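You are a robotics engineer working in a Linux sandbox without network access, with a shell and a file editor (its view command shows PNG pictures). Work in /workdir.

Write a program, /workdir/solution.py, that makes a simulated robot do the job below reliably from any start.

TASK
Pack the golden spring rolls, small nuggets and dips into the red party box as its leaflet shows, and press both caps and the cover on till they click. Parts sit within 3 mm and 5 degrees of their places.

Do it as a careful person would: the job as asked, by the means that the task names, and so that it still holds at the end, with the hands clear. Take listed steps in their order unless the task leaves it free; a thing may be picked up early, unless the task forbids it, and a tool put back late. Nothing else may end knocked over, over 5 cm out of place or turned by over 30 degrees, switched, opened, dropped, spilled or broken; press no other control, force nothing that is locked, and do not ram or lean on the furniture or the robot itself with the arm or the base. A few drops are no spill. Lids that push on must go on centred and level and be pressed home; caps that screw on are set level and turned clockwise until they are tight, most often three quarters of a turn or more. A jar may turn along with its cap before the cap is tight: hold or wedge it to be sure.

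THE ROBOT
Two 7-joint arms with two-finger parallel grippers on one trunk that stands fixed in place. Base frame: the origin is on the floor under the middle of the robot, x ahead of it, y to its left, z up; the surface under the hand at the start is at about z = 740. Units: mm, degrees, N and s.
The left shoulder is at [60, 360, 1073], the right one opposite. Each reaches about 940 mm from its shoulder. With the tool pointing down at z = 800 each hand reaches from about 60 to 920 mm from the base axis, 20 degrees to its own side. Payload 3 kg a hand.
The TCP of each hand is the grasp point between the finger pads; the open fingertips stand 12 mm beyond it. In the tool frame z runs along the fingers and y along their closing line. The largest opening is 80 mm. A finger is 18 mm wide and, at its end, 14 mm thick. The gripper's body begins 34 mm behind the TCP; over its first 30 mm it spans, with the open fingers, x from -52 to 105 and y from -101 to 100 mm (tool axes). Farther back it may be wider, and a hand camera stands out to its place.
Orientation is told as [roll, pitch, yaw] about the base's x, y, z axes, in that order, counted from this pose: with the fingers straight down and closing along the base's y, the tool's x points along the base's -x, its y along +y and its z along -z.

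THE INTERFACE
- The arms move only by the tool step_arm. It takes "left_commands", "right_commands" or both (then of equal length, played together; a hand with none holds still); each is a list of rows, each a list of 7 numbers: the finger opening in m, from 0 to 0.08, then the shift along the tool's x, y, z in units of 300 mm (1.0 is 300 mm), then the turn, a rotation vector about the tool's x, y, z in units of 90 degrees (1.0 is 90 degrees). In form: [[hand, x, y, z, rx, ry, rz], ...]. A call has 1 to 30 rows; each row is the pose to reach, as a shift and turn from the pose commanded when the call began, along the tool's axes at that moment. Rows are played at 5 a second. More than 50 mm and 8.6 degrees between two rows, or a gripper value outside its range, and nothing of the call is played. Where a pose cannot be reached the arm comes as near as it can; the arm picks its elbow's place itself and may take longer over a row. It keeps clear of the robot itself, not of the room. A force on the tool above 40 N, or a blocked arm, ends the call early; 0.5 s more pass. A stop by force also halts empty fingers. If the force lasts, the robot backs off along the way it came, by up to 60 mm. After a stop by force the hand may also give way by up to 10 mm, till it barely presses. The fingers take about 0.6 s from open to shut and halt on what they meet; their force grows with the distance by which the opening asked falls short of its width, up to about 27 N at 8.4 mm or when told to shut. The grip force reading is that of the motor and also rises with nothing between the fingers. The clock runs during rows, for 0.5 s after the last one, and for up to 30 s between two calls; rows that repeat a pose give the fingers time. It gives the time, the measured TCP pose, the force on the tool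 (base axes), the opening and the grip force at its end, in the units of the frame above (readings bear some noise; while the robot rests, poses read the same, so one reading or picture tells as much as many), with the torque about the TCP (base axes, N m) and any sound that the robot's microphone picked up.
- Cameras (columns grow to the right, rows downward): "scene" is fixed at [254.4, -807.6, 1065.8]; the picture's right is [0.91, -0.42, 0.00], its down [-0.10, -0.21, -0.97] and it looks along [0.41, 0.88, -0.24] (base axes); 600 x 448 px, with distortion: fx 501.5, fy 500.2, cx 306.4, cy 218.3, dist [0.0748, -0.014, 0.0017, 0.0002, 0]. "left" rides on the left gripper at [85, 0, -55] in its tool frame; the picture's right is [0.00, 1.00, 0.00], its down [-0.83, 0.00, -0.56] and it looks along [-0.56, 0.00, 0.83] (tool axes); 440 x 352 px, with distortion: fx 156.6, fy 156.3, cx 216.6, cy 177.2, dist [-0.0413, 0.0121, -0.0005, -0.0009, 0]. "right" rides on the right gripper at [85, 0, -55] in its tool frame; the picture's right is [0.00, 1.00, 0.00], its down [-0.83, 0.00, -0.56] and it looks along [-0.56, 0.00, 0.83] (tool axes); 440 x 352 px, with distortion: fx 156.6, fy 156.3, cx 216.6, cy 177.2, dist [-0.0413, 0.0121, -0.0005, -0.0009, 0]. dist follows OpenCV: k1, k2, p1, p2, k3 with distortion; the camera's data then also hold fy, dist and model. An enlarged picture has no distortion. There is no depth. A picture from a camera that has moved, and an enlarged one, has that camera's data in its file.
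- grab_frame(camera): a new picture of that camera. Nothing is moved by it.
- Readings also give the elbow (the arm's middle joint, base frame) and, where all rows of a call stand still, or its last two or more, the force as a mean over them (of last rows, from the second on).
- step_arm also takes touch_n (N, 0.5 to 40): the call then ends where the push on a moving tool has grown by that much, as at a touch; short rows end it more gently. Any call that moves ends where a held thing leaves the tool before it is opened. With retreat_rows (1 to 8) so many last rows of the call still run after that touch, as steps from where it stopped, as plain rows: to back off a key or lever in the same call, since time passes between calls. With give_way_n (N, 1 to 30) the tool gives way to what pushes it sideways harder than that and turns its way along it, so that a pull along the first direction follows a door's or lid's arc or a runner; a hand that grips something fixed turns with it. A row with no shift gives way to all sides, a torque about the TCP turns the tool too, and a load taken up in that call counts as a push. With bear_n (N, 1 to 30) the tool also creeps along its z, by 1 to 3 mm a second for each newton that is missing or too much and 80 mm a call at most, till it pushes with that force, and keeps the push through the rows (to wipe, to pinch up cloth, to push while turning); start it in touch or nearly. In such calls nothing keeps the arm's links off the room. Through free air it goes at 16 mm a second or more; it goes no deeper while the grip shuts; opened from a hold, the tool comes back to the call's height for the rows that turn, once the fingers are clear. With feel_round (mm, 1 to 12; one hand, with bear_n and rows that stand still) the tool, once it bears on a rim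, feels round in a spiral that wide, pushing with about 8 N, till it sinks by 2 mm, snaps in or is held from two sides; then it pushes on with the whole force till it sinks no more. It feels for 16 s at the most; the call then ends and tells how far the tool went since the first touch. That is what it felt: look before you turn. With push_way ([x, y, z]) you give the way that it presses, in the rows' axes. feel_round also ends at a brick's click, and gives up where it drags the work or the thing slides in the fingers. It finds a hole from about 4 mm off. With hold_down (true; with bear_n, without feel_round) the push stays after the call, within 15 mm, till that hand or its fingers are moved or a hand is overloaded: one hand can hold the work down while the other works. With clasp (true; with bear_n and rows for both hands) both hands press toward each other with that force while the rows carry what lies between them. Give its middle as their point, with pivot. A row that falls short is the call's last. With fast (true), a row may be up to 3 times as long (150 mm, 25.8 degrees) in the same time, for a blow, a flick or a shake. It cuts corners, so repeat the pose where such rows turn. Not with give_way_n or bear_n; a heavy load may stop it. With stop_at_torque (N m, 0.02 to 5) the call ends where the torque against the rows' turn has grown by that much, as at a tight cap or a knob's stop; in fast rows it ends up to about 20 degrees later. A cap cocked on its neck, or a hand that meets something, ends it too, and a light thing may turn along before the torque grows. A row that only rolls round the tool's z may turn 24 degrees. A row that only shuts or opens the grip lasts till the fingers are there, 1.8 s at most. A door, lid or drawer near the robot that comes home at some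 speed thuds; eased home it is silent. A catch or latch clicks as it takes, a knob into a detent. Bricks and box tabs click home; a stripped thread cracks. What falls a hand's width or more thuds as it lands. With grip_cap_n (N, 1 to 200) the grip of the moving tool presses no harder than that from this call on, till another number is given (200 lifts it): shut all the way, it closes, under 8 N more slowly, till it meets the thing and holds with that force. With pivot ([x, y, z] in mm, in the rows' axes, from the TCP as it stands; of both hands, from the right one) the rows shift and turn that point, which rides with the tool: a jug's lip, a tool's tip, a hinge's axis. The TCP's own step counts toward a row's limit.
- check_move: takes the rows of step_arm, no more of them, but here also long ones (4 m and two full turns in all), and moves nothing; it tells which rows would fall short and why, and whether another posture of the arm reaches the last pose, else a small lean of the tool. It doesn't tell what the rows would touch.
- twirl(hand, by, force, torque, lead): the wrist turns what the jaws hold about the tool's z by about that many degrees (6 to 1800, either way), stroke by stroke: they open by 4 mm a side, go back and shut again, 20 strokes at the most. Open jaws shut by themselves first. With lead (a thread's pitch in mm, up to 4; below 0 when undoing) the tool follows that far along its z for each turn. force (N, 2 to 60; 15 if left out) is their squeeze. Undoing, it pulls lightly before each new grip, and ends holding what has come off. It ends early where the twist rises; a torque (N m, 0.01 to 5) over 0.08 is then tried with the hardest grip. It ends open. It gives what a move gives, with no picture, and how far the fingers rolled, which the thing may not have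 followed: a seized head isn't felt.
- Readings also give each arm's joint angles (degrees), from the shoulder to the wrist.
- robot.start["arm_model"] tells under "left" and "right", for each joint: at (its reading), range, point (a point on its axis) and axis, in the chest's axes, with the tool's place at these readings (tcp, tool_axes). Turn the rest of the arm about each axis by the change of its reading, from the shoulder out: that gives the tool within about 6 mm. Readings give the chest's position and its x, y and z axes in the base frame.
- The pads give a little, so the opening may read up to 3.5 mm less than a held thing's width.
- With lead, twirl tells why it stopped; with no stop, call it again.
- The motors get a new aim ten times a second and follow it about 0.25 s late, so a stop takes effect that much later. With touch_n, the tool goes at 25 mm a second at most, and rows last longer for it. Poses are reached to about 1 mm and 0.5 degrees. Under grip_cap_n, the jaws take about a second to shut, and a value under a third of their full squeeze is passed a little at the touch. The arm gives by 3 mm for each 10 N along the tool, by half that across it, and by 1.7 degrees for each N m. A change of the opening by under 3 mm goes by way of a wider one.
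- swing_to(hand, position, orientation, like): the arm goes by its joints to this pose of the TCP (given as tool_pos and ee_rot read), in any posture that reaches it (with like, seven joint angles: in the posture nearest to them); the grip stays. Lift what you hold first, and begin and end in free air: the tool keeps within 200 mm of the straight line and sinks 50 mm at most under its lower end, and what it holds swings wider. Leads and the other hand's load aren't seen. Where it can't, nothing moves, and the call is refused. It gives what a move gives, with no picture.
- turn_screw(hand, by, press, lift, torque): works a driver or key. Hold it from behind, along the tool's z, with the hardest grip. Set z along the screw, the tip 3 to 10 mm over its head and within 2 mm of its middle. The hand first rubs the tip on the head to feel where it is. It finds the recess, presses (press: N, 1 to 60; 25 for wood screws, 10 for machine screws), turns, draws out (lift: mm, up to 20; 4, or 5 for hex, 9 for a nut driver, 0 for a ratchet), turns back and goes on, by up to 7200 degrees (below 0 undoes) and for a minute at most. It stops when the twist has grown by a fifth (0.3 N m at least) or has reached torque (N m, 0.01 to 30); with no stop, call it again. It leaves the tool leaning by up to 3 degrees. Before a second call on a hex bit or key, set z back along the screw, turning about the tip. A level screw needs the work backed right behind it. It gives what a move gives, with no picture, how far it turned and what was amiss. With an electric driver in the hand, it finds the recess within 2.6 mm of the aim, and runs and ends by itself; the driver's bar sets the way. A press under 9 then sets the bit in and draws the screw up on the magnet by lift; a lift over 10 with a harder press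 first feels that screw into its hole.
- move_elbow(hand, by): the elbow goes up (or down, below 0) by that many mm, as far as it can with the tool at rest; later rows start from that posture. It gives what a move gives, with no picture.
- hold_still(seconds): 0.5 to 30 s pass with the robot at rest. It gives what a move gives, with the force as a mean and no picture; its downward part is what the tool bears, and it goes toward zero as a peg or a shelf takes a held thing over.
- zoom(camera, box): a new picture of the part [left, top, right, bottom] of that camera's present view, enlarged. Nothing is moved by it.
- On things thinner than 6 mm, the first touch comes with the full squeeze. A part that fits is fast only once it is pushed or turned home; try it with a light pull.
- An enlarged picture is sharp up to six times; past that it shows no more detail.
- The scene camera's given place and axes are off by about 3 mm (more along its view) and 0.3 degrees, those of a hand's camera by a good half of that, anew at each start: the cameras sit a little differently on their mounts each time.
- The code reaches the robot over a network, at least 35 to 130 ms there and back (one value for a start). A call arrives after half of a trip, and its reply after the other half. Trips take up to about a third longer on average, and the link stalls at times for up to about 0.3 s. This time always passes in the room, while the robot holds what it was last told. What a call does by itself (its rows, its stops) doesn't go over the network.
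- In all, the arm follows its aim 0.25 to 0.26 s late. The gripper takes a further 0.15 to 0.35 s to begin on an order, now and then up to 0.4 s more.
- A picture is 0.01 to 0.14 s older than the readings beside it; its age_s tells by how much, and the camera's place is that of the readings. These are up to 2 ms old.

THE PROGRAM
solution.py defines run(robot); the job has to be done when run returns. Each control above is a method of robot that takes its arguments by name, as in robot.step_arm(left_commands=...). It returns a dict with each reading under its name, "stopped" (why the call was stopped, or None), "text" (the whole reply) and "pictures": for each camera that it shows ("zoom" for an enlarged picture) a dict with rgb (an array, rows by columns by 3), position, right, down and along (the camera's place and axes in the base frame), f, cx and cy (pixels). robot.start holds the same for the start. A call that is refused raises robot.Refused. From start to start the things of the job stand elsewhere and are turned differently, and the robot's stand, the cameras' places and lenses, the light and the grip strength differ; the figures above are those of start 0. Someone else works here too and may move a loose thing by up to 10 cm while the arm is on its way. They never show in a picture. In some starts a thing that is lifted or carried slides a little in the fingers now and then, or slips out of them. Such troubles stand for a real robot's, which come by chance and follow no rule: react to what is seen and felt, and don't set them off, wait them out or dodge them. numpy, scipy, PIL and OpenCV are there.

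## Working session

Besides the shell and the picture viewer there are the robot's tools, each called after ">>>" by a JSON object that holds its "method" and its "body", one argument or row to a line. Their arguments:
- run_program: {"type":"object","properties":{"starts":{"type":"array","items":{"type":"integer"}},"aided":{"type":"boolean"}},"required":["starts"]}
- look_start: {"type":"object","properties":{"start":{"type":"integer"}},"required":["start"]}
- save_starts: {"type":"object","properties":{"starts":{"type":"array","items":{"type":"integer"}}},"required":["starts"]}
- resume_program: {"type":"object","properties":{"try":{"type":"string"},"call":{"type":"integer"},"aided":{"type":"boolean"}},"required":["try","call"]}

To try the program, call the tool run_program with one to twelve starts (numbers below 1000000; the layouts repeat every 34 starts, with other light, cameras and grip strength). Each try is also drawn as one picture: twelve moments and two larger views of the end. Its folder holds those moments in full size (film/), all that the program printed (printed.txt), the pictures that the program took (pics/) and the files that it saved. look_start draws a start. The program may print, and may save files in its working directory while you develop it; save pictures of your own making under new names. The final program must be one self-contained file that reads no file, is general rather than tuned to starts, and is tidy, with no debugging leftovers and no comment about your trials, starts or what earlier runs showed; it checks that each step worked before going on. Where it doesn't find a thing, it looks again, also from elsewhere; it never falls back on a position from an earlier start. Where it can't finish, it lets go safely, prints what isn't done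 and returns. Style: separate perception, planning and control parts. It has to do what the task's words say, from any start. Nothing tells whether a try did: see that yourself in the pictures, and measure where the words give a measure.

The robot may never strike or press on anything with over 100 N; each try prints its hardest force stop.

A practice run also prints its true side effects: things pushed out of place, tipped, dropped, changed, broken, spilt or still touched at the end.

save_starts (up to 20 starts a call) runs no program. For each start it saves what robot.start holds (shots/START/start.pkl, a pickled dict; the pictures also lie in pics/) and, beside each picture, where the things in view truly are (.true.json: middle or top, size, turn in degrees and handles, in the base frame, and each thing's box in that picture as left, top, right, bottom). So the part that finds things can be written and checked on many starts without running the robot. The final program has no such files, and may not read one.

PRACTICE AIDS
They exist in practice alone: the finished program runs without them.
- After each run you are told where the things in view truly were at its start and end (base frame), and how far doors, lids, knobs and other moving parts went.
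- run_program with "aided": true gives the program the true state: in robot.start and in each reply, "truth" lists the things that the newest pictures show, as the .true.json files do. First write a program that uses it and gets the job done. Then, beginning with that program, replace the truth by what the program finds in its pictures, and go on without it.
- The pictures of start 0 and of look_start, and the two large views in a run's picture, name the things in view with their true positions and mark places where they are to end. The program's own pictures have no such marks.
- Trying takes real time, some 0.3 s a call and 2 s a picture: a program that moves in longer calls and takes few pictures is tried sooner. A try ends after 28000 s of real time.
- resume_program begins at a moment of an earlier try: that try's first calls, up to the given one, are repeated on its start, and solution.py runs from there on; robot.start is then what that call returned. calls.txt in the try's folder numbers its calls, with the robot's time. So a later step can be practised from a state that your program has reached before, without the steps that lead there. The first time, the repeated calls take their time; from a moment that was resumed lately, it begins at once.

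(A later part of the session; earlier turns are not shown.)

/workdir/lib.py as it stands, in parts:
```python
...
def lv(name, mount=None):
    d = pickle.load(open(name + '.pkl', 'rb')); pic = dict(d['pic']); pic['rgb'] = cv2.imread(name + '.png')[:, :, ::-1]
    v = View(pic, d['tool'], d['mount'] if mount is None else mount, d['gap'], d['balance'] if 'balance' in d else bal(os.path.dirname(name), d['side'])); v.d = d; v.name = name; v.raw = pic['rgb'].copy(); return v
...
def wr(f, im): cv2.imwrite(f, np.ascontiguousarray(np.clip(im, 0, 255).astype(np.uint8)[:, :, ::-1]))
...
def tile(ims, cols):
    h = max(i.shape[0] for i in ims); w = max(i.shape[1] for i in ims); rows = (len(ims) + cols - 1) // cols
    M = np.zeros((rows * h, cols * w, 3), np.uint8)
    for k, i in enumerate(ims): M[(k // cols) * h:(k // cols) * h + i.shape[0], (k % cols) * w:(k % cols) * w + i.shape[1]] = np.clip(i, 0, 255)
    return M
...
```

```bash
cd /workdir && ls runs | tail -12; awk -F'[][ ]' '$2>=555 && $2<=760' runs/017_start70/log.txt | cut -c1-190
```

```text
014_start53
015_start42
015_start53
016_start34
017_start42
017_start69
017_start70
017_start72
017_start75
017_start79
017_start82
017_start85
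[560 1065]   descend [ 0.   0.4 -0.6 -0.2 -0.1 -0.3] [-0.5 -0.6 -1.1]
[561 1066]   let go 53.2 [ 0.   0.2 -0.2]
[565 1072]   box v103 [-0.4  0.2  0.  -0. ] 0.89 0.89 [0.9 0.5 0.3] T[-0.3 -0.3  0.   0.5] t0
[566 1072]   CHECK v104 [-0.3 -0.5  0.   0. ] 1.00 1 T[-0.   0.1  0.  -0. ] t0
[566 1072] == cap (116.9, 42.5, 30, 146, 0.0)
[566 1072] sightings cap [(1.0, 890.5, -265.5), (1.0, 886.0, -157.5)]
[570 1084]   close cap v105 1.00 [ 892.5 -265.4  738.4   -0. ] 1.00 0 T?
[570 1084] plan None
[570 1084]   draw right [ 874.  -267.5  763.4 -173.5] [ 843.6 -270.9  763.4 -173.5] 59.36633205958992
[576 1102]    ! ['stopped in row 7 (right hand): TOUCH now']
[576 1102]   descend [ 0.9 -1.1 -1.6  0.   0.2  0.1] [-1.1  0.4 -0.2]
[578 1109]   drag end [ 1.2  0.3 -1.1  0.3  0.1 -0.3] [ 0.8 -0.1  3.8]
[583 1119]   around cap [[860.6, -270.4], [884.6, -157.9]]
[585 1121]   close cap v107 1.00 [ 862.8 -270.   738.2   -0. ] 1.00 0 T?
[585 1121] plan None
[585 1121]   fetch right [ 862.8 -270.   738.2 -170. ] [ 687.  -195.9  744.  -170. ] [ 0.  0. 18.  0. 30.  0.]
[588 1129]   over z 739.3 0.16
[588 1129]   over v108 [ 861.5 -269.9  740.    -0. ] 1.00 T? alone 1.00 [ 0.1  0.1  0.  -0. ]
[592 1136]    ! ['stopped in row 9 (right hand): the force on the tool passed its limit at 40 N (the readings are from after the stop); the commanded pose is now the measured one']
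[592 1136]   descend [-1.9 -1.1  2.3  0.   0.1 -0.2] [-7.7 -1.5  7.2]
[593 1138]   gap 55.7 [-0.1  0.3  0.7]
[599 1149]    ! ['stopped in row 11 (right hand): TOUCH no']
[599 1149]   descend [-0.8  1.1 -0.6 -0.  -0.2  0.1] [ 0.5 -0.7  1.1]
[600 1151]   let go 59.6 [ 0.8 -0.2  0.3]
[605 1161]   around cap [[686.5, -197.6]]
[607 1163]   close cap v110 1.00 [ 686.3 -198.5  742.3   -0. ] 1.00 0 T?
[607 1163] plan ('right', array([ 686.3, -198.5,  758.3,   20. ]), array([608. ,   5.9, 786. ,  58.5]))
[609 1166]   over z 742.5 0.18
[609 1166]   over v111 [ 686.1 -198.5  744.    -0. ] 0.93 T? alone 1.00 [-0.8 -0.2  0.  -0. ]
[616 1176]   descend [-0.1 -0.3  0.2 -0.2 -0.   0.2] [-0.2  0.3 -1.1]
[617 1178]   gap 55.7 [-0.7 -0.3  0.5]
[621 1183]   cup v112 [  0.6   0.8 -26.   -0. ] 0.99
[625 1190]    ! ['heard: snap', 'stopped in row 12 (right hand): TOUCH no']
[625 1190]   descend [ 0.4 -0.3 -0.5  0.1  0.1  0.1] [ 0.5 -0.2 -0.8]
[626 1192]   let go 59.4 [-0.3 -0.3  0.5]
[630 1198]   box v113 [ 0.3  0.1  0.  -0.1] 0.99 0.99 [0.9 0.7 0.4] T[-0.6 -0.5  0.   0.6] t0
[631 1198]   CHECK v114 [-0.1 -0.5  0.   0. ] 1.00 1 T?
[631 1198] == cap (116.9, -42.5, 30, 214, 0.0)
[633 1202]   close cap v115 1.00 [ 887.3 -157.5  738.2   -0. ] 1.00 0 T?
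[633 1202] plan None
[633 1202]   draw right [ 869.1 -162.   763.2 -166.2] [ 844.6 -168.   763.2 -166.2] 46.21339613232567
[639 1220]    ! ['stopped in row 7 (right hand): TOUCH now']
[639 1220]   descend [ 1.6 -0.4 -1.1  0.1 -0.1 -0.2] [0.4 1.1 0.9]
[641 1227]   drag end [ 1.7 -0.1 -1.2 -0.2  0.4  0.3] [0.7 0.2 3.8]
[646 1237]   around cap [[861.6, -164.5]]
[648 1239]   close cap v117 1.00 [ 862.7 -164.1  738.2   -0. ] 1.00 0 T?
[648 1239] plan None
[648 1239]   fetch right [ 862.7 -164.1  738.2 -170. ] [ 687.  -195.9  744.  -170. ] [ 0.  0. 18.  0. 30.  0.]
[651 1247]   over z 739.2 0.17
[651 1247]   over v118 [ 861.5 -164.   740.    -0. ] 1.00 T? alone 1.00 [ 0.2  0.1  0.  -0. ]
[657 1256]   descend [ 0.4  0.   0.1  0.1 -0.1  0. ] [ 0.  -0.2 -0.1]
[658 1259]   gap 55.4 [-0.2  0.1  0.6]
[664 1269]    ! ['stopped in row 10 (right hand): TOUCH no']
[664 1269]   descend [ 0.8  0.7  0.4  0.1  0.1 -0.1] [ 0.4 -0.2  0.5]
[665 1270]   let go 58.9 [ 0.  -0.6 -0.3]
[670 1280]   around cap [[688.3, -195.9]]
[672 1282]   close cap v120 1.00 [ 688.6 -196.5  742.3   -0. ] 1.00 0 T?
[672 1282] plan ('right', array([ 688.6, -196.5,  758.3,   20. ]), array([523. ,   1.8, 786. , 126.4]))
[674 1285]   over z 742.5 0.18
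[674 1285]   over v121 [ 689.2 -196.3  740.    -0. ] 0.63 T? alone 0.96 [ 2.1  0.9  0.  -0. ]
[677 1291]    ! ['stopped in row 9 (right hand): TOUCH now']
[677 1291]   descend [ 0.4  1.4 -0.1 -0.   0.2  0.3] [ 0.1 -0.9  0.2]
[678 1294]   gap 55.8 [-0.1  0.6  0.2]
[682 1301]   cup v122 [ -0.1  -0.6 -26.    0. ] 1.00
[685 1307]    ! ['stopped in row 13 (right hand): TOUCH no']
[685 1307]   descend [ 1.4 -0.4  1.   0.1 -0.  -0.3] [ 0.2 -0.3  0.1]
[686 1308]     press [524.7   1.2 784.1] [-0.3  0.7 -0.5]
[687 1309]     press [524.7   1.4 783.6] [-0.2  0.5  1.2]
[688 1311]     press [524.8   1.3 783.6] [-0.4  2.2  3.8]
[689 1312]    ! ['heard: snap']
[689 1312]     press [524.7   1.8 782.5] [1.1 1.5 4.9]
[690 1314]   let go 58.5 [0.2 0.3 0.3]
[694 1322]   box v123 [ 0.7 -0.9  0.   0.2] 1.00 1.00 [0.7 0.6 0.4] T[-0.2  0.4  0.   0.4] t0
[695 1322]   CHECK v124 [-0.9 -1.8  0.  -0. ] 1.00 1 T?
[695 1322]   NUDGE [-0.9 -1.8  0.   0. ]
[702 1337]    ! ['stopped in row 8 (right hand): TOUCH now']
[702 1337]   descend [ 0.  -0.4 -0.6  0.   0.  -0.1] [-0.4  0.1  0.7]
[704 1340]   drag end [ 0.1 -0.6 -0.3 -0.  -0.2 -0.1] [ 0.4 -0.1  4.4]
[708 1346]   box v125 [ 0.4  0.1  0.  -0. ] 1.00 1.00 [0.8 0.5 0.3] T[-0.7  0.3  0.   0.4] t0
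[709 1346]   CHECK v126 [-0.   0.2  0.  -0. ] 1.00 1 T?
[709 1346] == review
[713 1357]   box v127 [-1.1  0.3  0.  -0.1] 1.00 1.00 [0.9 0.7 0.5] T[ 0.4 -0.   0.   0.5] t0
[714 1357]   CHECK v128 [ 1.2  2.7  0.  -0.2] 0.72 1 T[-2.2  2.2  2.  -0.5] t39
[714 1357]   NUDGE [ 1.2  2.7  0.  -0.2]
[717 1369]    ! ['stopped in row 6 (left hand): TOUCH now ']
[717 1369]   descend [ 0.3 -0.1 -3.7  0.1  0.2  0.1] [ 0.  -0.1 -0.9]
[719 1373]   drag end [-0.5 -0.6 -3.9  0.1 -0.2 -0.1] [0.5 0.  3.7]
[723 1378]   box v129 [ 0.3 -0.1  0.  -0.1] 0.99 0.99 [0.9 0.7 0.5] T[0.2 0.1 0.  0.6] t0
[724 1378]   CHECK v130 [0.3 2.2 0.  0.1] 0.72 1 T[-2.5  2.2  2.  -0.4] t39
[724 1378]   NUDGE [0.3 2.2 0.  0.1]
[731 1395]    ! ['stopped in row 6 (left hand): TOUCH now ']
[731 1395]   descend [-0.1  0.5 -3.6 -0.2  0.2  0.1] [-0.1 -0.2  0.6]
[733 1398]   drag end [-0.6 -0.6 -3.6 -0.  -0.1 -0.3] [ 0.2 -0.1  3.9]
[737 1403]   box v131 [ 0.1  0.   0.  -0. ] 1.00 1.00 [0.9 0.7 0.5] T[ 0.1  0.1  0.  -0.4] t0
[738 1403]   CHECK v132 [1.3 1.8 0.  0.5] 0.72 1 T[-1.6  2.1  2.  -0.4] t39
[738 1403]   NUDGE [1.3 1.8 0.  0.5]
[742 1417]    ! ['stopped in row 7 (left hand): TOUCH now ']
[742 1417]   descend [-0.4  0.9 -3.6 -0.1  0.2  0.1] [-1.5 -0.8  0.2]
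[744 1420]   drag end [-0.8 -0.1 -3.8  0.   0.  -0.4] [0.7 0.3 4. ]
[748 1426]   box v133 [-0.3  0.   0.   0. ] 1.00 1.00 [0.9 0.7 0.5] T[ 0.4  0.1  0.  -0.4] t0
[749 1426]   CHECK v134 [1.2 2.  0.  0.3] 0.72 1 T[-1.2  2.1  2.  -0.4] t39
[751 1430]   box v135 [0.7 0.  0.  0.1] 0.96 0.96 [0.9 0.6 0.4] T[-0.2  0.1  0.  -0.6] t0
[752 1430]   CHECK v136 [-0.7  1.9  0.  -1. ] 0.98 1 T[-0.5  1.2  0.  -0.6] t0
[752 1430]   NUDGE [-0.7  1.9  0.  -1. ]
[756 1444]    ! ['stopped in row 7 (left hand): TOUCH now ']
[756 1444]   descend [-0.5  0.6 -0.8  0.   0.3 -0. ] [ 0.9 -0.1 -0.4]
[758 1448]   drag end [-0.6  0.5 -0.4 -0.  -0.3 -0.1] [2.1 1.4 4. ]
```

```bash
cd /workdir && grep -n "== roll" runs/017_start70/log.txt; sed -n '/== rack/,/== nugget/p' runs/017_start70/log.txt | grep -E "==|CHECK|NUDGE|descend|let go|drag|gap|held" | cut -c1-150; ls runs/017_start70 | grep -v '^v[0-9]'; cat runs/017_start70/printed.txt
```

```text
49:[119 236] == roll (-91.9, 57, 11.5, 0, -2.2)
76:[172 345] == roll (-91.9, 19, 11.5, 0, 0)
89:[201 402] == roll (-91.9, -57, 11.5, 0, 2.2)
108:[250 494] == roll (-91.9, -19, 11.5, 0, 0)
[95 175] == rack (-91.9, 0, 4, 90, 0.0)
[104 207]   descend [ 0.  -0.3  0.2  0.1  0.1  0. ] [-0.1  0.2 -0.4]
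[105 209]   gap 55.8 [-0.5 -0.3  0.5]
[109 216]   held T[-0.1 -0.1  1.2 -0.3] t0
[112 225]   descend [1.7 0.2 1.  0.1 0.1 0.3] [-0.9  0.4  0.1]
[113 226]   let go 60.1 [-0.4 -0.2 -0.8]
[119 236]   CHECK v033 [ 0.9  0.   0.  -0.4] 0.90 0 T[ 0.7 -0.3  0.  -0.1] t0
[119 236] == roll (-91.9, 57, 11.5, 0, -2.2)
[133 272]   descend [-0.3 -0.2  0.5 -0.1  0.2 -0.2] [ 0.   1.6 -0.6]
[134 274]   gap 27.7 [-0.5 -0.2  0. ]
[138 281]   held T[-0.2 -0.5 -0.5 -0.2] t3
[144 291]   descend [0.1 0.8 1.  0.1 0.1 0.2] [ 0.1 -0.4 -0.3]
[145 292]   let go 31.9 [ 0.6  0.8 -0.2]
[150 299]   CHECK v038 [ 3.2  0.9  0.  -0.1] 0.72 1 T[-0.4  1.1  2.  -0.8] t39
[150 299]   NUDGE [ 3.2  0.9  0.  -0.1]
[154 313]   descend [-0.1  0.6 -3.6  0.2  0.   0.2] [-0.2  0.8  1.7]
[156 317]   drag end [-0.1 -1.6 -3.7  0.1 -0.3 -0.2] [ 1.2 -0.9  3.5]
[161 322]   CHECK v040 [1.6 0.2 0.  0.2] 0.71 1 T[-1.2  0.2  2.  -0.8] t39
[161 322]   NUDGE [1.6 0.2 0.  0.2]
[165 336]   descend [-0.3  0.8 -3.6  0.3  0.1 -0.1] [-0.1  0.3 -0.8]
[167 339]   drag end [-0.5 -0.5 -3.5  0.2  0.   0.3] [-0.7 -1.4  5.1]
[172 345]   CHECK v042 [ 0.9  0.2  0.  -0.2] 0.70 1 T[-2.4  0.1  2.  -0.8] t39
[172 345] == roll (-91.9, 19, 11.5, 0, 0)
[183 371]   descend [ 0.2  0.2 -0.3 -0.  -0.1 -0.1] [-0.1  0.1  1.2]
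[184 373]   gap 27.7 [-0.5  0.8  0. ]
[188 380]   held T[-0.6 -0.2 -0.8  0.3] t4
[193 389]   descend [-0.2  0.2  0.   0.1 -0.1  0.1] [ 0.2 -0.2 -0.4]
[194 390]   let go 31.5 [ 0.   0.1 -0.1]
[201 402]   CHECK v047 [-1.2  0.7  0.  -0.8] 0.97 1 T[-1.5  0.3  0.  -0.8] t0
[201 402] == roll (-91.9, -57, 11.5, 0, 2.2)
[215 434]   descend [ 0.1  0.5  0.5 -0.1 -0.1 -0.2] [ 0.1 -0.1  0.3]
[216 436]   gap 27.9 [-0.8  0.1  0.1]
[220 443]   held T[ 0.5 -0.3 -0.1 -0.3] t0
[230 457]   descend [-0.  -0.1 -0.2 -0.2  0.2 -0.2] [ 0.  -0.6  0.2]
[231 458]   let go 31.8 [0.6 0.2 0.7]
[238 470]   CHECK v052 [ 0.1  3.1  0.  -0.7] 0.96 1 T[ 0.5  2.9  0.  -0.4] t0
[238 470]   NUDGE [ 0.1  3.1  0.  -0.7]
[243 486]   descend [ 0.9 -0.4 -0.5 -0.1 -0.1 -0.2] [-0.2  0.5  0.4]
[245 489]   drag end [ 0.4 -0.2 -0.5  0.1  0.1  0.5] [0.7 0.3 3.6]
[250 494]   CHECK v054 [-0.3  1.4  0.  -0.6] 0.94 1 T[-0.1  1.7  0.  -0.4] t0
[250 494] == roll (-91.9, -19, 11.5, 0, 0)
[260 523]   descend [-0.1 -0.4  0.   0.  -0.1  0. ] [-0.2  0.1  0. ]
[261 525]   gap 27.7 [ 0.  -0.5  0.6]
[265 531]   held T[ 0.6  0.2 -0.4 -0.6] t0
[273 543]   descend [-0.2 -0.4  0.   0.3 -0.  -0.1] [0.4 0.3 0. ]
[274 544]   let go 31.8 [ 0.   0.1 -0.1]
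[281 556]   CHECK v059 [ 0.2  1.1  0.  -0.8] 0.98 1 T[ 0.8  0.8  0.  -0.5] t0
[281 556] == nugget (-2.6, 56.7, 4, 90, 0.0)
calls.txt
film
film.png
joints.txt
log.txt
pics
printed.txt
solution.py
```

```bash
cd /workdir && awk '$1>=585 && $1<=594' runs/017_start70/joints.txt; awk '$1>=648 && $1<=659' runs/017_start70/joints.txt; sed -n '588,595p' runs/017_start70/calls.txt | cut -c1-400
python3 - <<'E'
from lib import *
ims=[cv2.resize(lv('runs/017_start70/v%03d'%k).raw,(660,528)) for k in (38,42,47,108)]
wr('viz/a.png',tile(ims,2))
E
```

```text
586 right -6.3 47.9 16.3 85.8 -43.0 31.8 -124.4 350.4 -364.7 1227.4 827.4 -274.1 861.1 0.6 23.8 161.0 step_arm
587 right -15.9 55.2 22.9 88.3 -49.0 14.0 -151.4 358.3 -412.3 1191.8 827.9 -275.9 814.4 0.1 29.6 -170.3 step_arm
589 right -13.4 65.3 23.7 75.1 -47.3 17.3 -155.6 378.6 -403.9 1136.5 861.7 -269.8 779.0 0.2 29.6 -170.3 step_arm
590 right -13.7 65.2 23.7 75.7 -47.6 16.4 -155.7 375.1 -402.7 1136.3 860.8 -270.0 779.5 0.1 30.1 -169.9 step_arm
591 right -13.7 65.4 23.8 75.3 -47.5 16.6 -155.9 380.2 -402.7 1135.3 861.6 -269.7 779.4 0.1 30.1 -169.9 step_arm
592 right -12.6 68.4 22.6 73.0 -48.0 15.4 -155.6 379.4 -400.3 1117.0 860.8 -268.9 755.0 0.1 30.1 -169.8 step_arm
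593 right -12.8 68.4 22.7 73.1 -48.0 15.4 -155.7 380.7 -400.4 1121.1 860.8 -269.4 755.3 0.0 30.1 -169.9 step_arm
594 right -13.7 65.2 23.8 75.6 -47.6 16.4 -155.7 374.9 -405.2 1137.1 861.0 -269.2 779.2 0.0 30.1 -169.9 step_arm
649 right 8.5 50.6 8.7 79.1 -34.6 35.2 -122.3 347.9 -305.7 1209.6 827.4 -169.3 861.5 0.3 23.6 161.3 step_arm
650 right -0.4 55.6 15.0 83.9 -42.0 15.0 -146.8 366.4 -341.5 1185.1 827.3 -170.7 814.6 0.2 29.7 -169.9 step_arm
652 right 0.8 66.3 16.3 69.9 -40.3 18.5 -151.0 381.9 -331.1 1127.2 859.2 -163.6 778.0 0.2 29.7 -169.9 step_arm
653 right 0.8 66.7 16.3 69.3 -40.3 18.2 -151.1 382.0 -332.2 1128.3 861.7 -164.2 779.1 0.1 30.2 -169.9 step_arm
654 right 1.4 70.1 15.9 66.0 -40.4 17.8 -151.4 380.5 -327.5 1104.7 863.7 -163.5 757.5 0.2 30.2 -169.8 step_arm
655 right 0.9 69.6 16.2 67.0 -40.3 17.8 -151.6 383.0 -330.2 1108.5 861.7 -165.5 758.0 -0.1 29.9 -170.0 step_arm
656 right 1.1 69.5 16.1 67.0 -40.3 17.8 -151.3 385.1 -329.3 1109.9 860.9 -163.5 758.0 -0.1 29.8 -170.0 step_arm
657 right 1.1 69.7 16.2 66.7 -40.3 18.0 -151.5 384.2 -329.1 1106.4 861.9 -163.9 758.1 -0.1 29.9 -170.0 step_arm
658 right 1.1 69.7 16.2 66.7 -40.3 18.0 -151.5 384.2 -329.1 1106.4 861.8 -163.8 758.1 -0.1 29.8 -170.0 step_arm
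659 right 0.2 66.1 17.0 69.8 -40.2 18.7 -151.5 380.9 -336.6 1129.4 860.7 -164.8 782.4 -0.1 29.8 -169.9 step_arm
588 1129.2 s zoom
589 1131.6 s step_arm
590 1132.7 s step_arm
591 1133.7 s step_arm
592 1136.2 s step_arm
593 1138.2 s step_arm
594 1139.7 s step_arm
595 1140.9 s step_arm
```

View /workdir/viz/a.png

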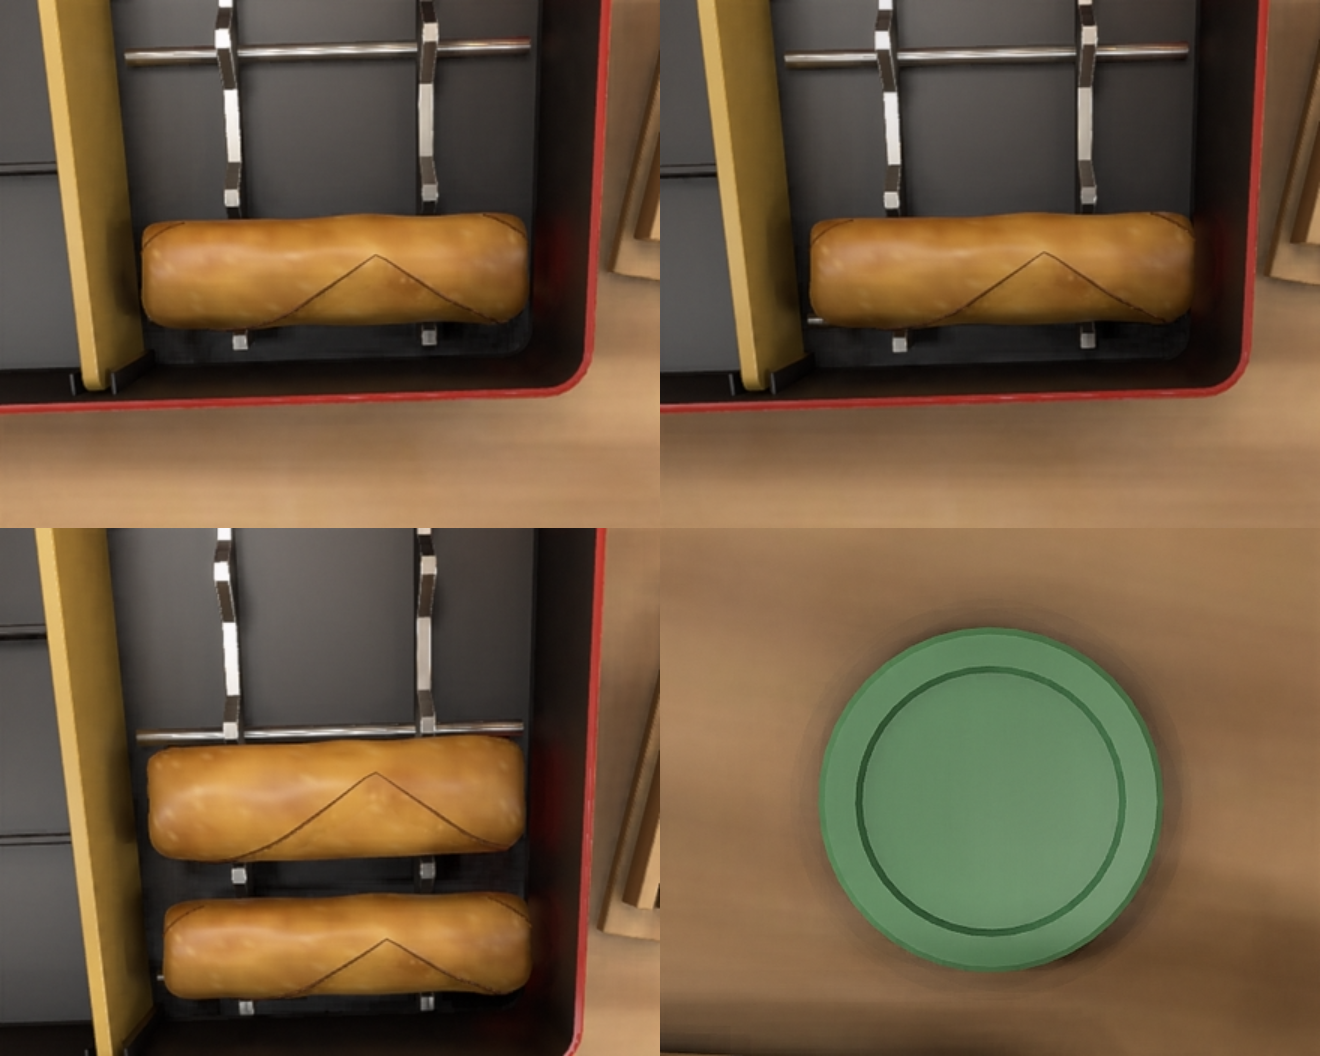

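```bash
cd /workdir && sed -n '/== cap/,$p' runs/017_start75/log.txt | cut -c1-190
```

```text
[544 991] == cap (116.9, 42.5, 30, 146, 0.0)
[544 991] sightings cap [(1.0, 901.0, -247.5), (1.0, 907.0, -154.5)]
[548 1003]   close cap v103 0.96 [ 901.7 -247.9  738.3   -0. ] 1.00 0 T?
[548 1003] plan None
[548 1003]   draw right [ 883.2 -250.3  763.3 -172.4] [ 843.8 -255.6  763.3 -172.4] 48.628056471562445
[553 1020]   descend [-4.5 -2.   4.5  0.1 -0.1 -0.3] [ 0.8 -0.2  0.4]
[555 1023]   ASKEW right
[560 1035]   around cap [[905.8, -156.1], [962.8, -322.6]]
[562 1037]   close cap v105 0.95 [ 908.5 -155.   738.4   -0. ] 1.00 0 T?
[562 1037] plan None
[562 1037]   draw right [ 890.4 -159.4  763.4 -166.4] [ 845.2 -170.3  763.4 -166.4] 26.027887129706187
[570 1057]    ! ['stopped in row 6 (right hand): TOUCH now']
[570 1057]   descend [ 0.9 -0.4 -1.2 -0.2 -0.2  0.1] [ 1.  -0.6  0.9]
[572 1064]   drag end [ 1.1  0.6 -1.1  0.1  0.1 -0.2] [ 0.8 -0.3  4.5]
[574 1066]   ASKEW right
[579 1079]   around cap [[862.2, -165.3]]
[581 1080]   close cap v107 1.00 [ 864.1 -165.4  738.4   -0. ] 1.00 0 T?
[581 1080] plan None
[581 1080]   fetch right [ 864.1 -165.4  738.4 -170. ] [ 697.2 -195.7  744.  -170. ] [ 0.  0. 18.  0. 30.  0.]
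[584 1088]   over z 739.3 0.16
[584 1088]   over v108 [ 863.  -165.2  740.    -0. ] 1.00 T? alone 1.00 [ 0.1  0.1  0.  -0. ]
[588 1095]   descend [-0.1 -0.3  0.6  0.2 -0.1  0. ] [ 0.1 -0.4  0.1]
[589 1096]   gap 55.9 [-0.2  0.4 -0.4]
[595 1106]    ! ['stopped in row 11 (right hand): TOUCH no']
[595 1106]   descend [ 0.   0.6  0.  -0.1  0.1  0. ] [-0.6  0.7 -0.3]
[596 1108]   let go 60.0 [-0.6  0.2  0. ]
[601 1118]   around cap [[698.4, -196.0]]
[603 1120]   close cap v110 1.00 [ 698.4 -196.2  742.3   -0. ] 1.00 0 T?
[603 1120] plan ('right', array([ 698.4, -196.2,  758.3,   20. ]), array([639.7,  14.1, 786. ,  71.7]))
[605 1122]   over z 742.7 0.21
[605 1122]   over v111 [ 698.  -196.3  744.    -0. ] 0.93 T? alone 0.97 [-0.6  0.1  0.  -0. ]
[610 1130]   descend [-0.4 -0.2  0.  -0.1 -0.2  0.3] [0.2 0.  0.7]
[611 1132]   gap 55.6 [ 0.1 -0.6 -0.4]
[615 1137]   cup v112 [ -0.2   0.8 -26.    0. ] 0.98
[618 1142]    ! ['heard: snap', 'stopped in row 12 (right hand): TOUCH no']
[618 1142]   descend [ 0.8  0.8 -0.4  0.2 -0.2  0.2] [ 0.   0.2 -1.2]
[619 1144]   let go 59.5 [ 0.4  0.7 -0.1]
[623 1150]   box v113 [-0.1 -0.9  0.  -0.1] 1.00 1.00 [0.9 0.7 0.5] T[-0.1 -0.2  0.   0.4] t0
[624 1150]   CHECK v114 [-0.6  1.8  0.  -0. ] 1.00 1 T?
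[624 1150]   NUDGE [-0.6  1.8  0.   0. ]
[631 1170]    ! ['stopped in row 7 (left hand): TOUCH now ']
[631 1170]   descend [-0.6 -0.5 -0.3 -0.1 -0.2 -0. ] [ 0.2 -0.2  0.4]
[633 1173]   drag end [ 0.3 -0.5 -0.5 -0.   0.1  0.1] [-0.2  0.7  3.8]
[637 1178]   box v115 [-0.7 -0.2  0.  -0.1] 1.00 1.00 [1.  0.7 0.5] T[0.6 0.  0.  0.5] t0
[638 1178]   CHECK v116 [-0.   0.5  0.  -0. ] 1.00 1 T?
[638 1178] == cap (116.9, -42.5, 30, 214, 0.0)
[642 1188] SURVEY
[658 1213]   follow box v124 [ 0.6  0.6  0.  -0. ] 0.81 [0.7 0.6 0.4] T[-0.  -0.6  0.   0.5] t0
[658 1213] sightings cap [(0.92, 640.0, 10.5)]
[658 1213] SURVEY
[676 1246]   follow box v131 [-0.3  0.2  0.  -0.1] 0.83 [0.8 0.6 0.4] T[ 0.2 -0.9  0.   0.6] t0
[676 1246] sightings cap [(0.81, 635.5, 1.5)]
[678 1252] SURVEY
[696 1282]   follow box v139 [0.2 0.  0.  0. ] 0.78 [0.8 0.6 0.4] T[-0.  -0.9  0.   0.5] t0
[696 1282] sightings cap [(0.88, 640.0, 4.5)]
```

```bash
cd /workdir && sed -n '/== divider (-32/,$p' runs/017_start79/log.txt | cut -c1-220 | head -50; awk '$1>=78 && $1<=92' runs/017_start79/joints.txt
```

```text
[71 132] == divider (-32, 0, 4, 90, 0.0)
[73 138]   close divider v024 0.98 [574.7 340.7 745.5  -0.8] 1.00 0 T[-0.7  0.3  0.5 -0.2] t0
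[73 138] plan ('left', array([574.7, 340.7, 786.5,  -0.8]), array([552.9, 148. , 785. ,  -0.8]))
[75 141]   over z 745.8 0.26
[75 141]   over v025 [574.7 340.7 746.   -0.8] 1.00 T[-0.7  0.3  0.  -0.2] t0 alone 1.00 [-0.1  0.   0.   0. ]
[84 155]   descend [-0.5  0.   0.1  0.   0.   0.1] [ 0.  -0.7  0.6]
[85 157]   gap 3.4 [ 0.  -0.1  0.5]
[88 162]    ! ['stopped in row 9 (left hand): the held thing left the tool; the commanded pose is now the measured one']
[88 162]   LOST 0.0 [552.6 147.1 858.6  -0.9]
[88 162]   PUT FAILED False [552.6 147.1 858.6  -0.9]
[90 164]   box v026 [-0.3 -0.2  0.   0.1] 0.92 0.92 [0.8 0.5 0.3] T[ 0.3 -0.2  0.  -0.3] t0
[91 164]   CHECK v027 [ 13.7 -14.    0.    1.3] 0.47 1 T[ 7.4  4.8  5.  89.7] t89
[93 169]   around divider [[574.6, 135.8], [568.6, 171.8], [562.6, 53.3], [550.6, 33.8]]
[95 174]   close divider v029 0.44 [559.6 133.1 745.7   1.8] 0.49 0 T[ 1.1 19.9  3.3 87.2] t89
[97 177]   close divider v030 0.50 [569.2 174.3 745.7   3.3] 0.47 0 T[-10.4 -20.7   3.3  85.7] t89
[99 181]   close divider v031 0.89 [550.4  33.6 744.   -0.7] 1.00 1 T[-0.4 -0.6  0.  -0.3] t0
[107 200] SURVEY
[123 227]   follow box v041 [ 0.2 -0.1  0.  -0.1] 0.85 [0.8 0.5 0.3] T[ 0.  -0.   0.  -0.2] t0
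[123 227] sightings divider [(0.93, 550.5, 33.5), (0.5, 567.0, 128.0), (0.49, 567.0, 165.5), (0.36, 616.5, -133.0)]
[131 258]   close divider v043 0.46 [580.2 133.6 750.1   2.6] 0.50 0 T[-19.3  20.3  -1.1  86.4] t89
[133 261]   close divider v044 0.49 [558.2 173.1 744.5   3.7] 0.49 0 T[  0.5 -20.2   4.5  85.3] t89
[133 261] SURVEY
[151 294]   follow box v051 [-0.1  0.3  0.   0.1] 0.80 [0.8 0.6 0.3] T[ 0.1 -0.3  0.  -0.3] t0
[151 294] sightings divider [(0.54, 550.5, 35.0), (0.53, 556.5, 171.5), (0.51, 556.5, 51.5), (0.51, 558.0, 135.5), (0.43, 834.0, -22.0), (0.38, 829.5, 96.5), (0.36, 615.0, -217.0)]
[153 310]   close divider v052 0.38 [824.3   1.8 747.8  90. ] 0.50 0 T[ 31.3 274.3  -3.8  89. ] t0
[163 332]   close divider v055 0.51 [556.9 173.8 747.7   3.2] 0.47 0 T[  1.9 -20.9   1.3  85.8] t89
[165 336]   close divider v056 0.88 [550.8  33.4 743.7  -0.7] 1.00 1 T[-0.8 -0.4  0.3 -0.3] t0
[167 340]   close divider v057 0.42 [559.7 132.9 746.6   1.7] 0.53 0 T[ 0.9 20.1  2.4 87.3] t89
[167 340] SURVEY
[185 372]   follow box v064 [ 0.3  0.1  0.  -0. ] 0.84 [0.8 0.5 0.3] T[-0.2 -0.5  0.  -0.3] t0
[185 372] sightings divider [(0.54, 550.5, 33.5), (0.5, 568.5, 132.5), (0.5, 564.0, 168.5), (0.48, 835.5, 15.5), (0.38, 589.5, -68.5), (0.36, 618.0, -224.5)]
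[197 411]   close divider v068 0.44 [568.8 133.2 746.2   2. ] 0.47 0 T[-8.1 20.1  2.8 87. ] t89
[199 414]   close divider v069 0.47 [558.1 173.2 744.7   3.6] 0.51 0 T[  0.6 -20.3   4.3  85.4] t89
78 left -9.5 22.7 10.4 133.7 -9.6 24.2 8.5 254.9 373.8 1333.9 574.2 341.5 809.1 -0.1 0.0 -0.4 step_arm
79 left -9.5 22.8 10.5 133.6 -9.7 24.3 8.2 254.9 373.8 1333.9 574.7 340.4 809.0 0.0 0.0 -0.9 step_arm
80 left -8.6 26.0 9.3 133.1 -10.9 21.6 8.9 271.6 375.6 1319.6 573.8 341.3 787.2 0.0 0.0 -0.9 step_arm
81 left -8.5 26.2 9.3 132.7 -10.9 21.8 9.0 275.6 376.6 1321.2 575.6 340.6 787.1 0.0 0.1 -0.9 step_arm
82 left -8.5 26.1 9.3 132.9 -10.9 21.7 9.1 275.6 376.6 1321.2 574.5 340.0 787.1 0.0 0.0 -0.9 step_arm
83 left -8.5 26.0 9.2 133.0 -10.8 21.7 9.4 272.0 380.8 1322.0 574.1 341.1 786.9 0.0 0.0 -0.4 step_arm
84 left -8.5 26.2 9.2 132.8 -10.9 21.7 9.0 271.4 378.7 1319.7 575.2 340.7 786.9 0.0 0.0 -0.9 step_arm
85 left -8.5 26.2 9.2 132.8 -10.9 21.7 9.0 271.4 378.7 1319.7 575.2 340.6 786.9 0.0 0.0 -0.9 step_arm
86 left -9.4 22.7 10.4 133.6 -9.5 24.4 8.0 255.7 376.0 1331.9 574.8 341.0 810.0 -0.1 0.1 -0.9 step_arm
87 left -10.8 15.6 12.3 134.4 -6.4 30.5 5.7 224.4 373.5 1357.3 574.8 340.9 859.2 0.0 0.1 -0.9 step_arm
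88 left 6.2 18.8 16.5 130.2 -10.1 32.0 29.6 233.3 317.6 1346.5 552.6 147.1 858.6 0.0 -0.2 -0.9 step_arm
89 left 3.5 30.4 17.9 99.9 -2.3 69.6 21.4 286.0 322.5 1310.1 614.3 148.6 906.7 -0.1 19.9 -0.3 step_arm
92 left 3.4 29.4 18.0 99.6 -2.0 71.0 21.3 282.0 316.7 1310.6 614.2 148.5 919.4 -0.1 19.9 -0.3 step_arm
```

```bash
cd /workdir && python3 - <<'E'
from lib import *
ims=[cv2.resize(lv('runs/017_start75/v%03d'%k).raw,(660,528)) for k in (104,117)]+[cv2.resize(lv('runs/017_start79/v%03d'%k).raw,(660,528)) for k in (27,28)]
wr('viz/a.png',tile(ims,2))
for k in (104,117):
    v=lv('runs/017_start75/v%03d'%k); print(v.d['tag'],v.eye,[(t['name'],t['centre']) for t in v.d['truth']])
E
```

```text
around cap [ 703.85 -258.33  998.44] [('party box', [567.0, 114.0, 766.0]), ('gold divider', [588.0, 35.0, 766.0]), ('gold divider', [557.0, 145.0, 766.0]), ('roll rack', [542.0, 204.0, 753.0]), ('golden spring roll', [597.0, 218.0, 763.0]), ('golden spring roll', [486.0, 188.0, 763.0]), ('golden spring roll', [560.0, 208.0, 763.0]), ('golden spring roll', [523.0, 198.0, 763.0]), ('small nugget', [636.0, 79.0, 754.0]), ('small nugget', [565.0, 118.0, 754.0]), ('small nugget', [581.0, 64.0, 754.0]), ('small nugget', [513.0, 101.0, 754.0]), ('small nugget', [622.0, 132.0, 754.0]), ('small nugget', [527.0, 48.0, 754.0]), ('chili dip cup', [558.0, -9.0, 760.0]), ('mustard dip cup', [639.0, 14.0, 760.0])]
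close cap [ 719.62 -155.09  915.66] [('party box', [566.0, 115.0, 766.0]), ('gold divider', [589.0, 37.0, 766.0]), ('gold divider', [557.0, 146.0, 766.0]), ('roll rack', [542.0, 204.0, 753.0]), ('golden spring roll', [597.0, 218.0, 763.0]), ('golden spring roll', [486.0, 189.0, 763.0]), ('golden spring roll', [560.0, 209.0, 763.0]), ('golden spring roll', [523.0, 198.0, 763.0]), ('small nugget', [636.0, 79.0, 754.0]), ('small nugget', [565.0, 118.0, 754.0]), ('small nugget', [581.0, 64.0, 754.0]), ('small nugget', [512.0, 102.0, 754.0]), ('small nugget', [621.0, 133.0, 754.0]), ('small nugget', [526.0, 48.0, 754.0]), ('chili dip cup', [557.0, -9.0, 760.0]), ('mustard dip cup', [637.0, 14.0, 760.0])]
```

View /workdir/viz/a.png

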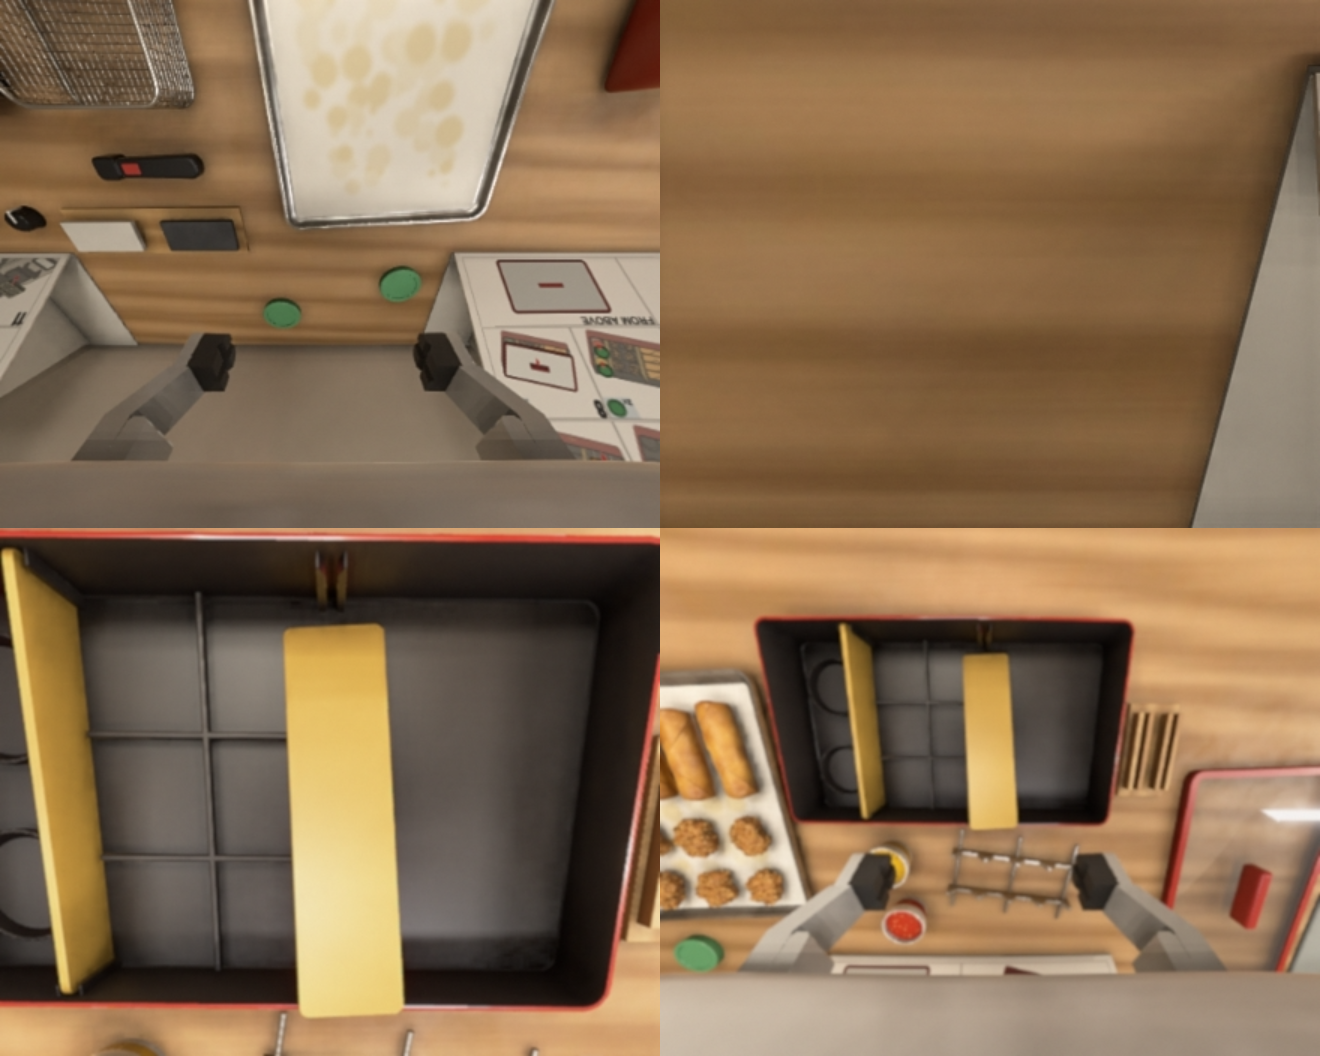

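View /workdir/runs/017_start75/film.png

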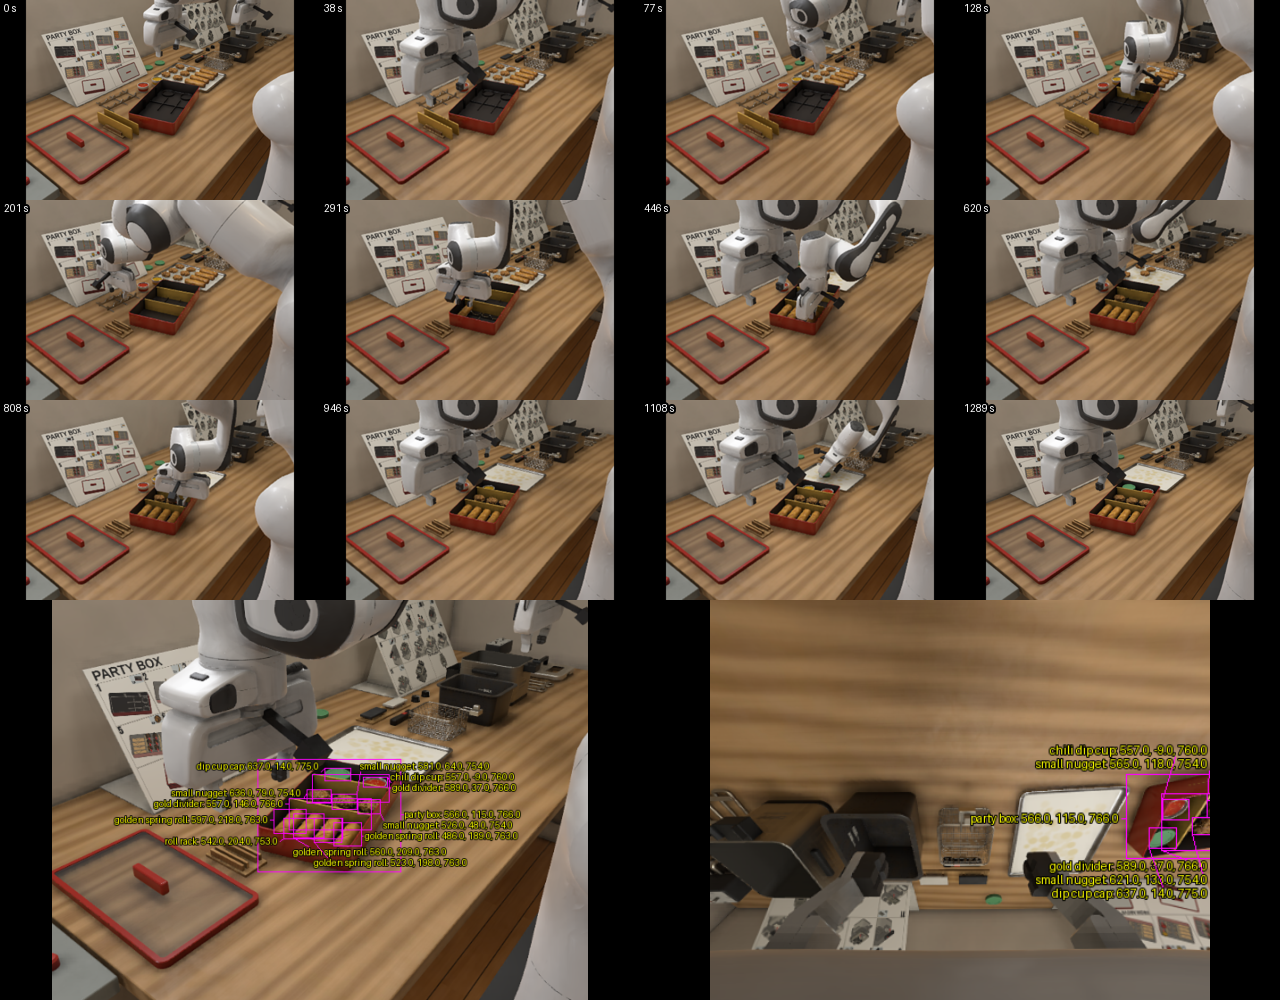

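```bash
cd /workdir && for r in runs/0*; do [ -f $r/log.txt ] || continue; n=$(grep -c '^\[[0-9]* [0-9]*\] ==' $r/log.txt); echo "$r parts $n: $(awk '/\] ==/{p=$4" "$5" "$6} /left the tool|LOST|thud/{print "   [" p "] " substr($0,1,110)}' $r/log.txt)"; done | cut -c1-200
```

```text
runs/008_start0 parts 0: 
runs/009_start0 parts 0: 
runs/010_start35 parts 0: 
runs/010_start36 parts 0: 
runs/010_start38 parts 0: 
runs/010_start41 parts 0: 
runs/010_start45 parts 0: 
runs/010_start48 parts 0: 
runs/010_start49 parts 0: 
runs/010_start51 parts 0: 
runs/011_start35 parts 16: 
runs/011_start36 parts 14:    [mustard dip [118.] [433 702]    ! ['stopped in row 4 (right hand): the held thing left the tool; the commanded pose is now the me
runs/011_start41 parts 16:    [roll [-92. 57.] [176 328]    ! ['stopped in row 3 (left hand): the held thing left the tool; the commanded pose is now the mea
runs/011_start48 parts 15: 
runs/012_start35 parts 6: 
runs/012_start48 parts 6: 
runs/013_start34 parts 19: 
runs/013_start37 parts 19:    [divider (-32, 0,] [76 143]    ! ['stopped in row 4 (left hand): the held thing left the tool; the commanded pose is now the meas
   [divider (-32, 0,] [77 144]   LOST 0.0 [556.8 333.5 860.3  -4.3]
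runs/013_start39 parts 19: 
runs/013_start40 parts 19: 
runs/014_start42 parts 16: 
runs/014_start43 parts 19: 
runs/014_start44 parts 19:    [divider (-32, 0,] [97 178]    ! ['stopped in row 4 (left hand): the held thing left the tool; the commanded pose is now the meas
   [divider (-32, 0,] [97 178]   LOST 0.0 [550.5 148.3 840.3   6.3]
runs/014_start46 parts 19: 
runs/014_start47 parts 19: 
runs/014_start50 parts 19:    [cover (0, 0,] [730 1331]    ! ['stopped in row 4 (left hand): the held thing left the tool; the commanded pose is now the me
   [cover (0, 0,] [731 1332]   LOST 0.1 [605.  475.9 859.1   2.9]
runs/014_start52 parts 19: 
runs/014_start53 parts 19: 
runs/015_start42 parts 17: 
runs/015_start53 parts 19: 
runs/016_start34 parts 0: 
runs/017_start42 parts 19: 
runs/017_start69 parts 19:    [cap (116.9, 42.5,] [611 1133]    ! ['stopped in row 5 (right hand): the held thing left the tool; the commanded pose is now the m
runs/017_start70 parts 19: 
runs/017_start72 parts 19: 
runs/017_start75 parts 17: 
runs/017_start79 parts 2:    [divider (-32, 0,] [88 162]    ! ['stopped in row 9 (left hand): the held thing left the tool; the commanded pose is now the meas
   [divider (-32, 0,] [88 162]   LOST 0.0 [552.6 147.1 858.6  -0.9]
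runs/017_start82 parts 19: 
runs/017_start85 parts 19: 
```

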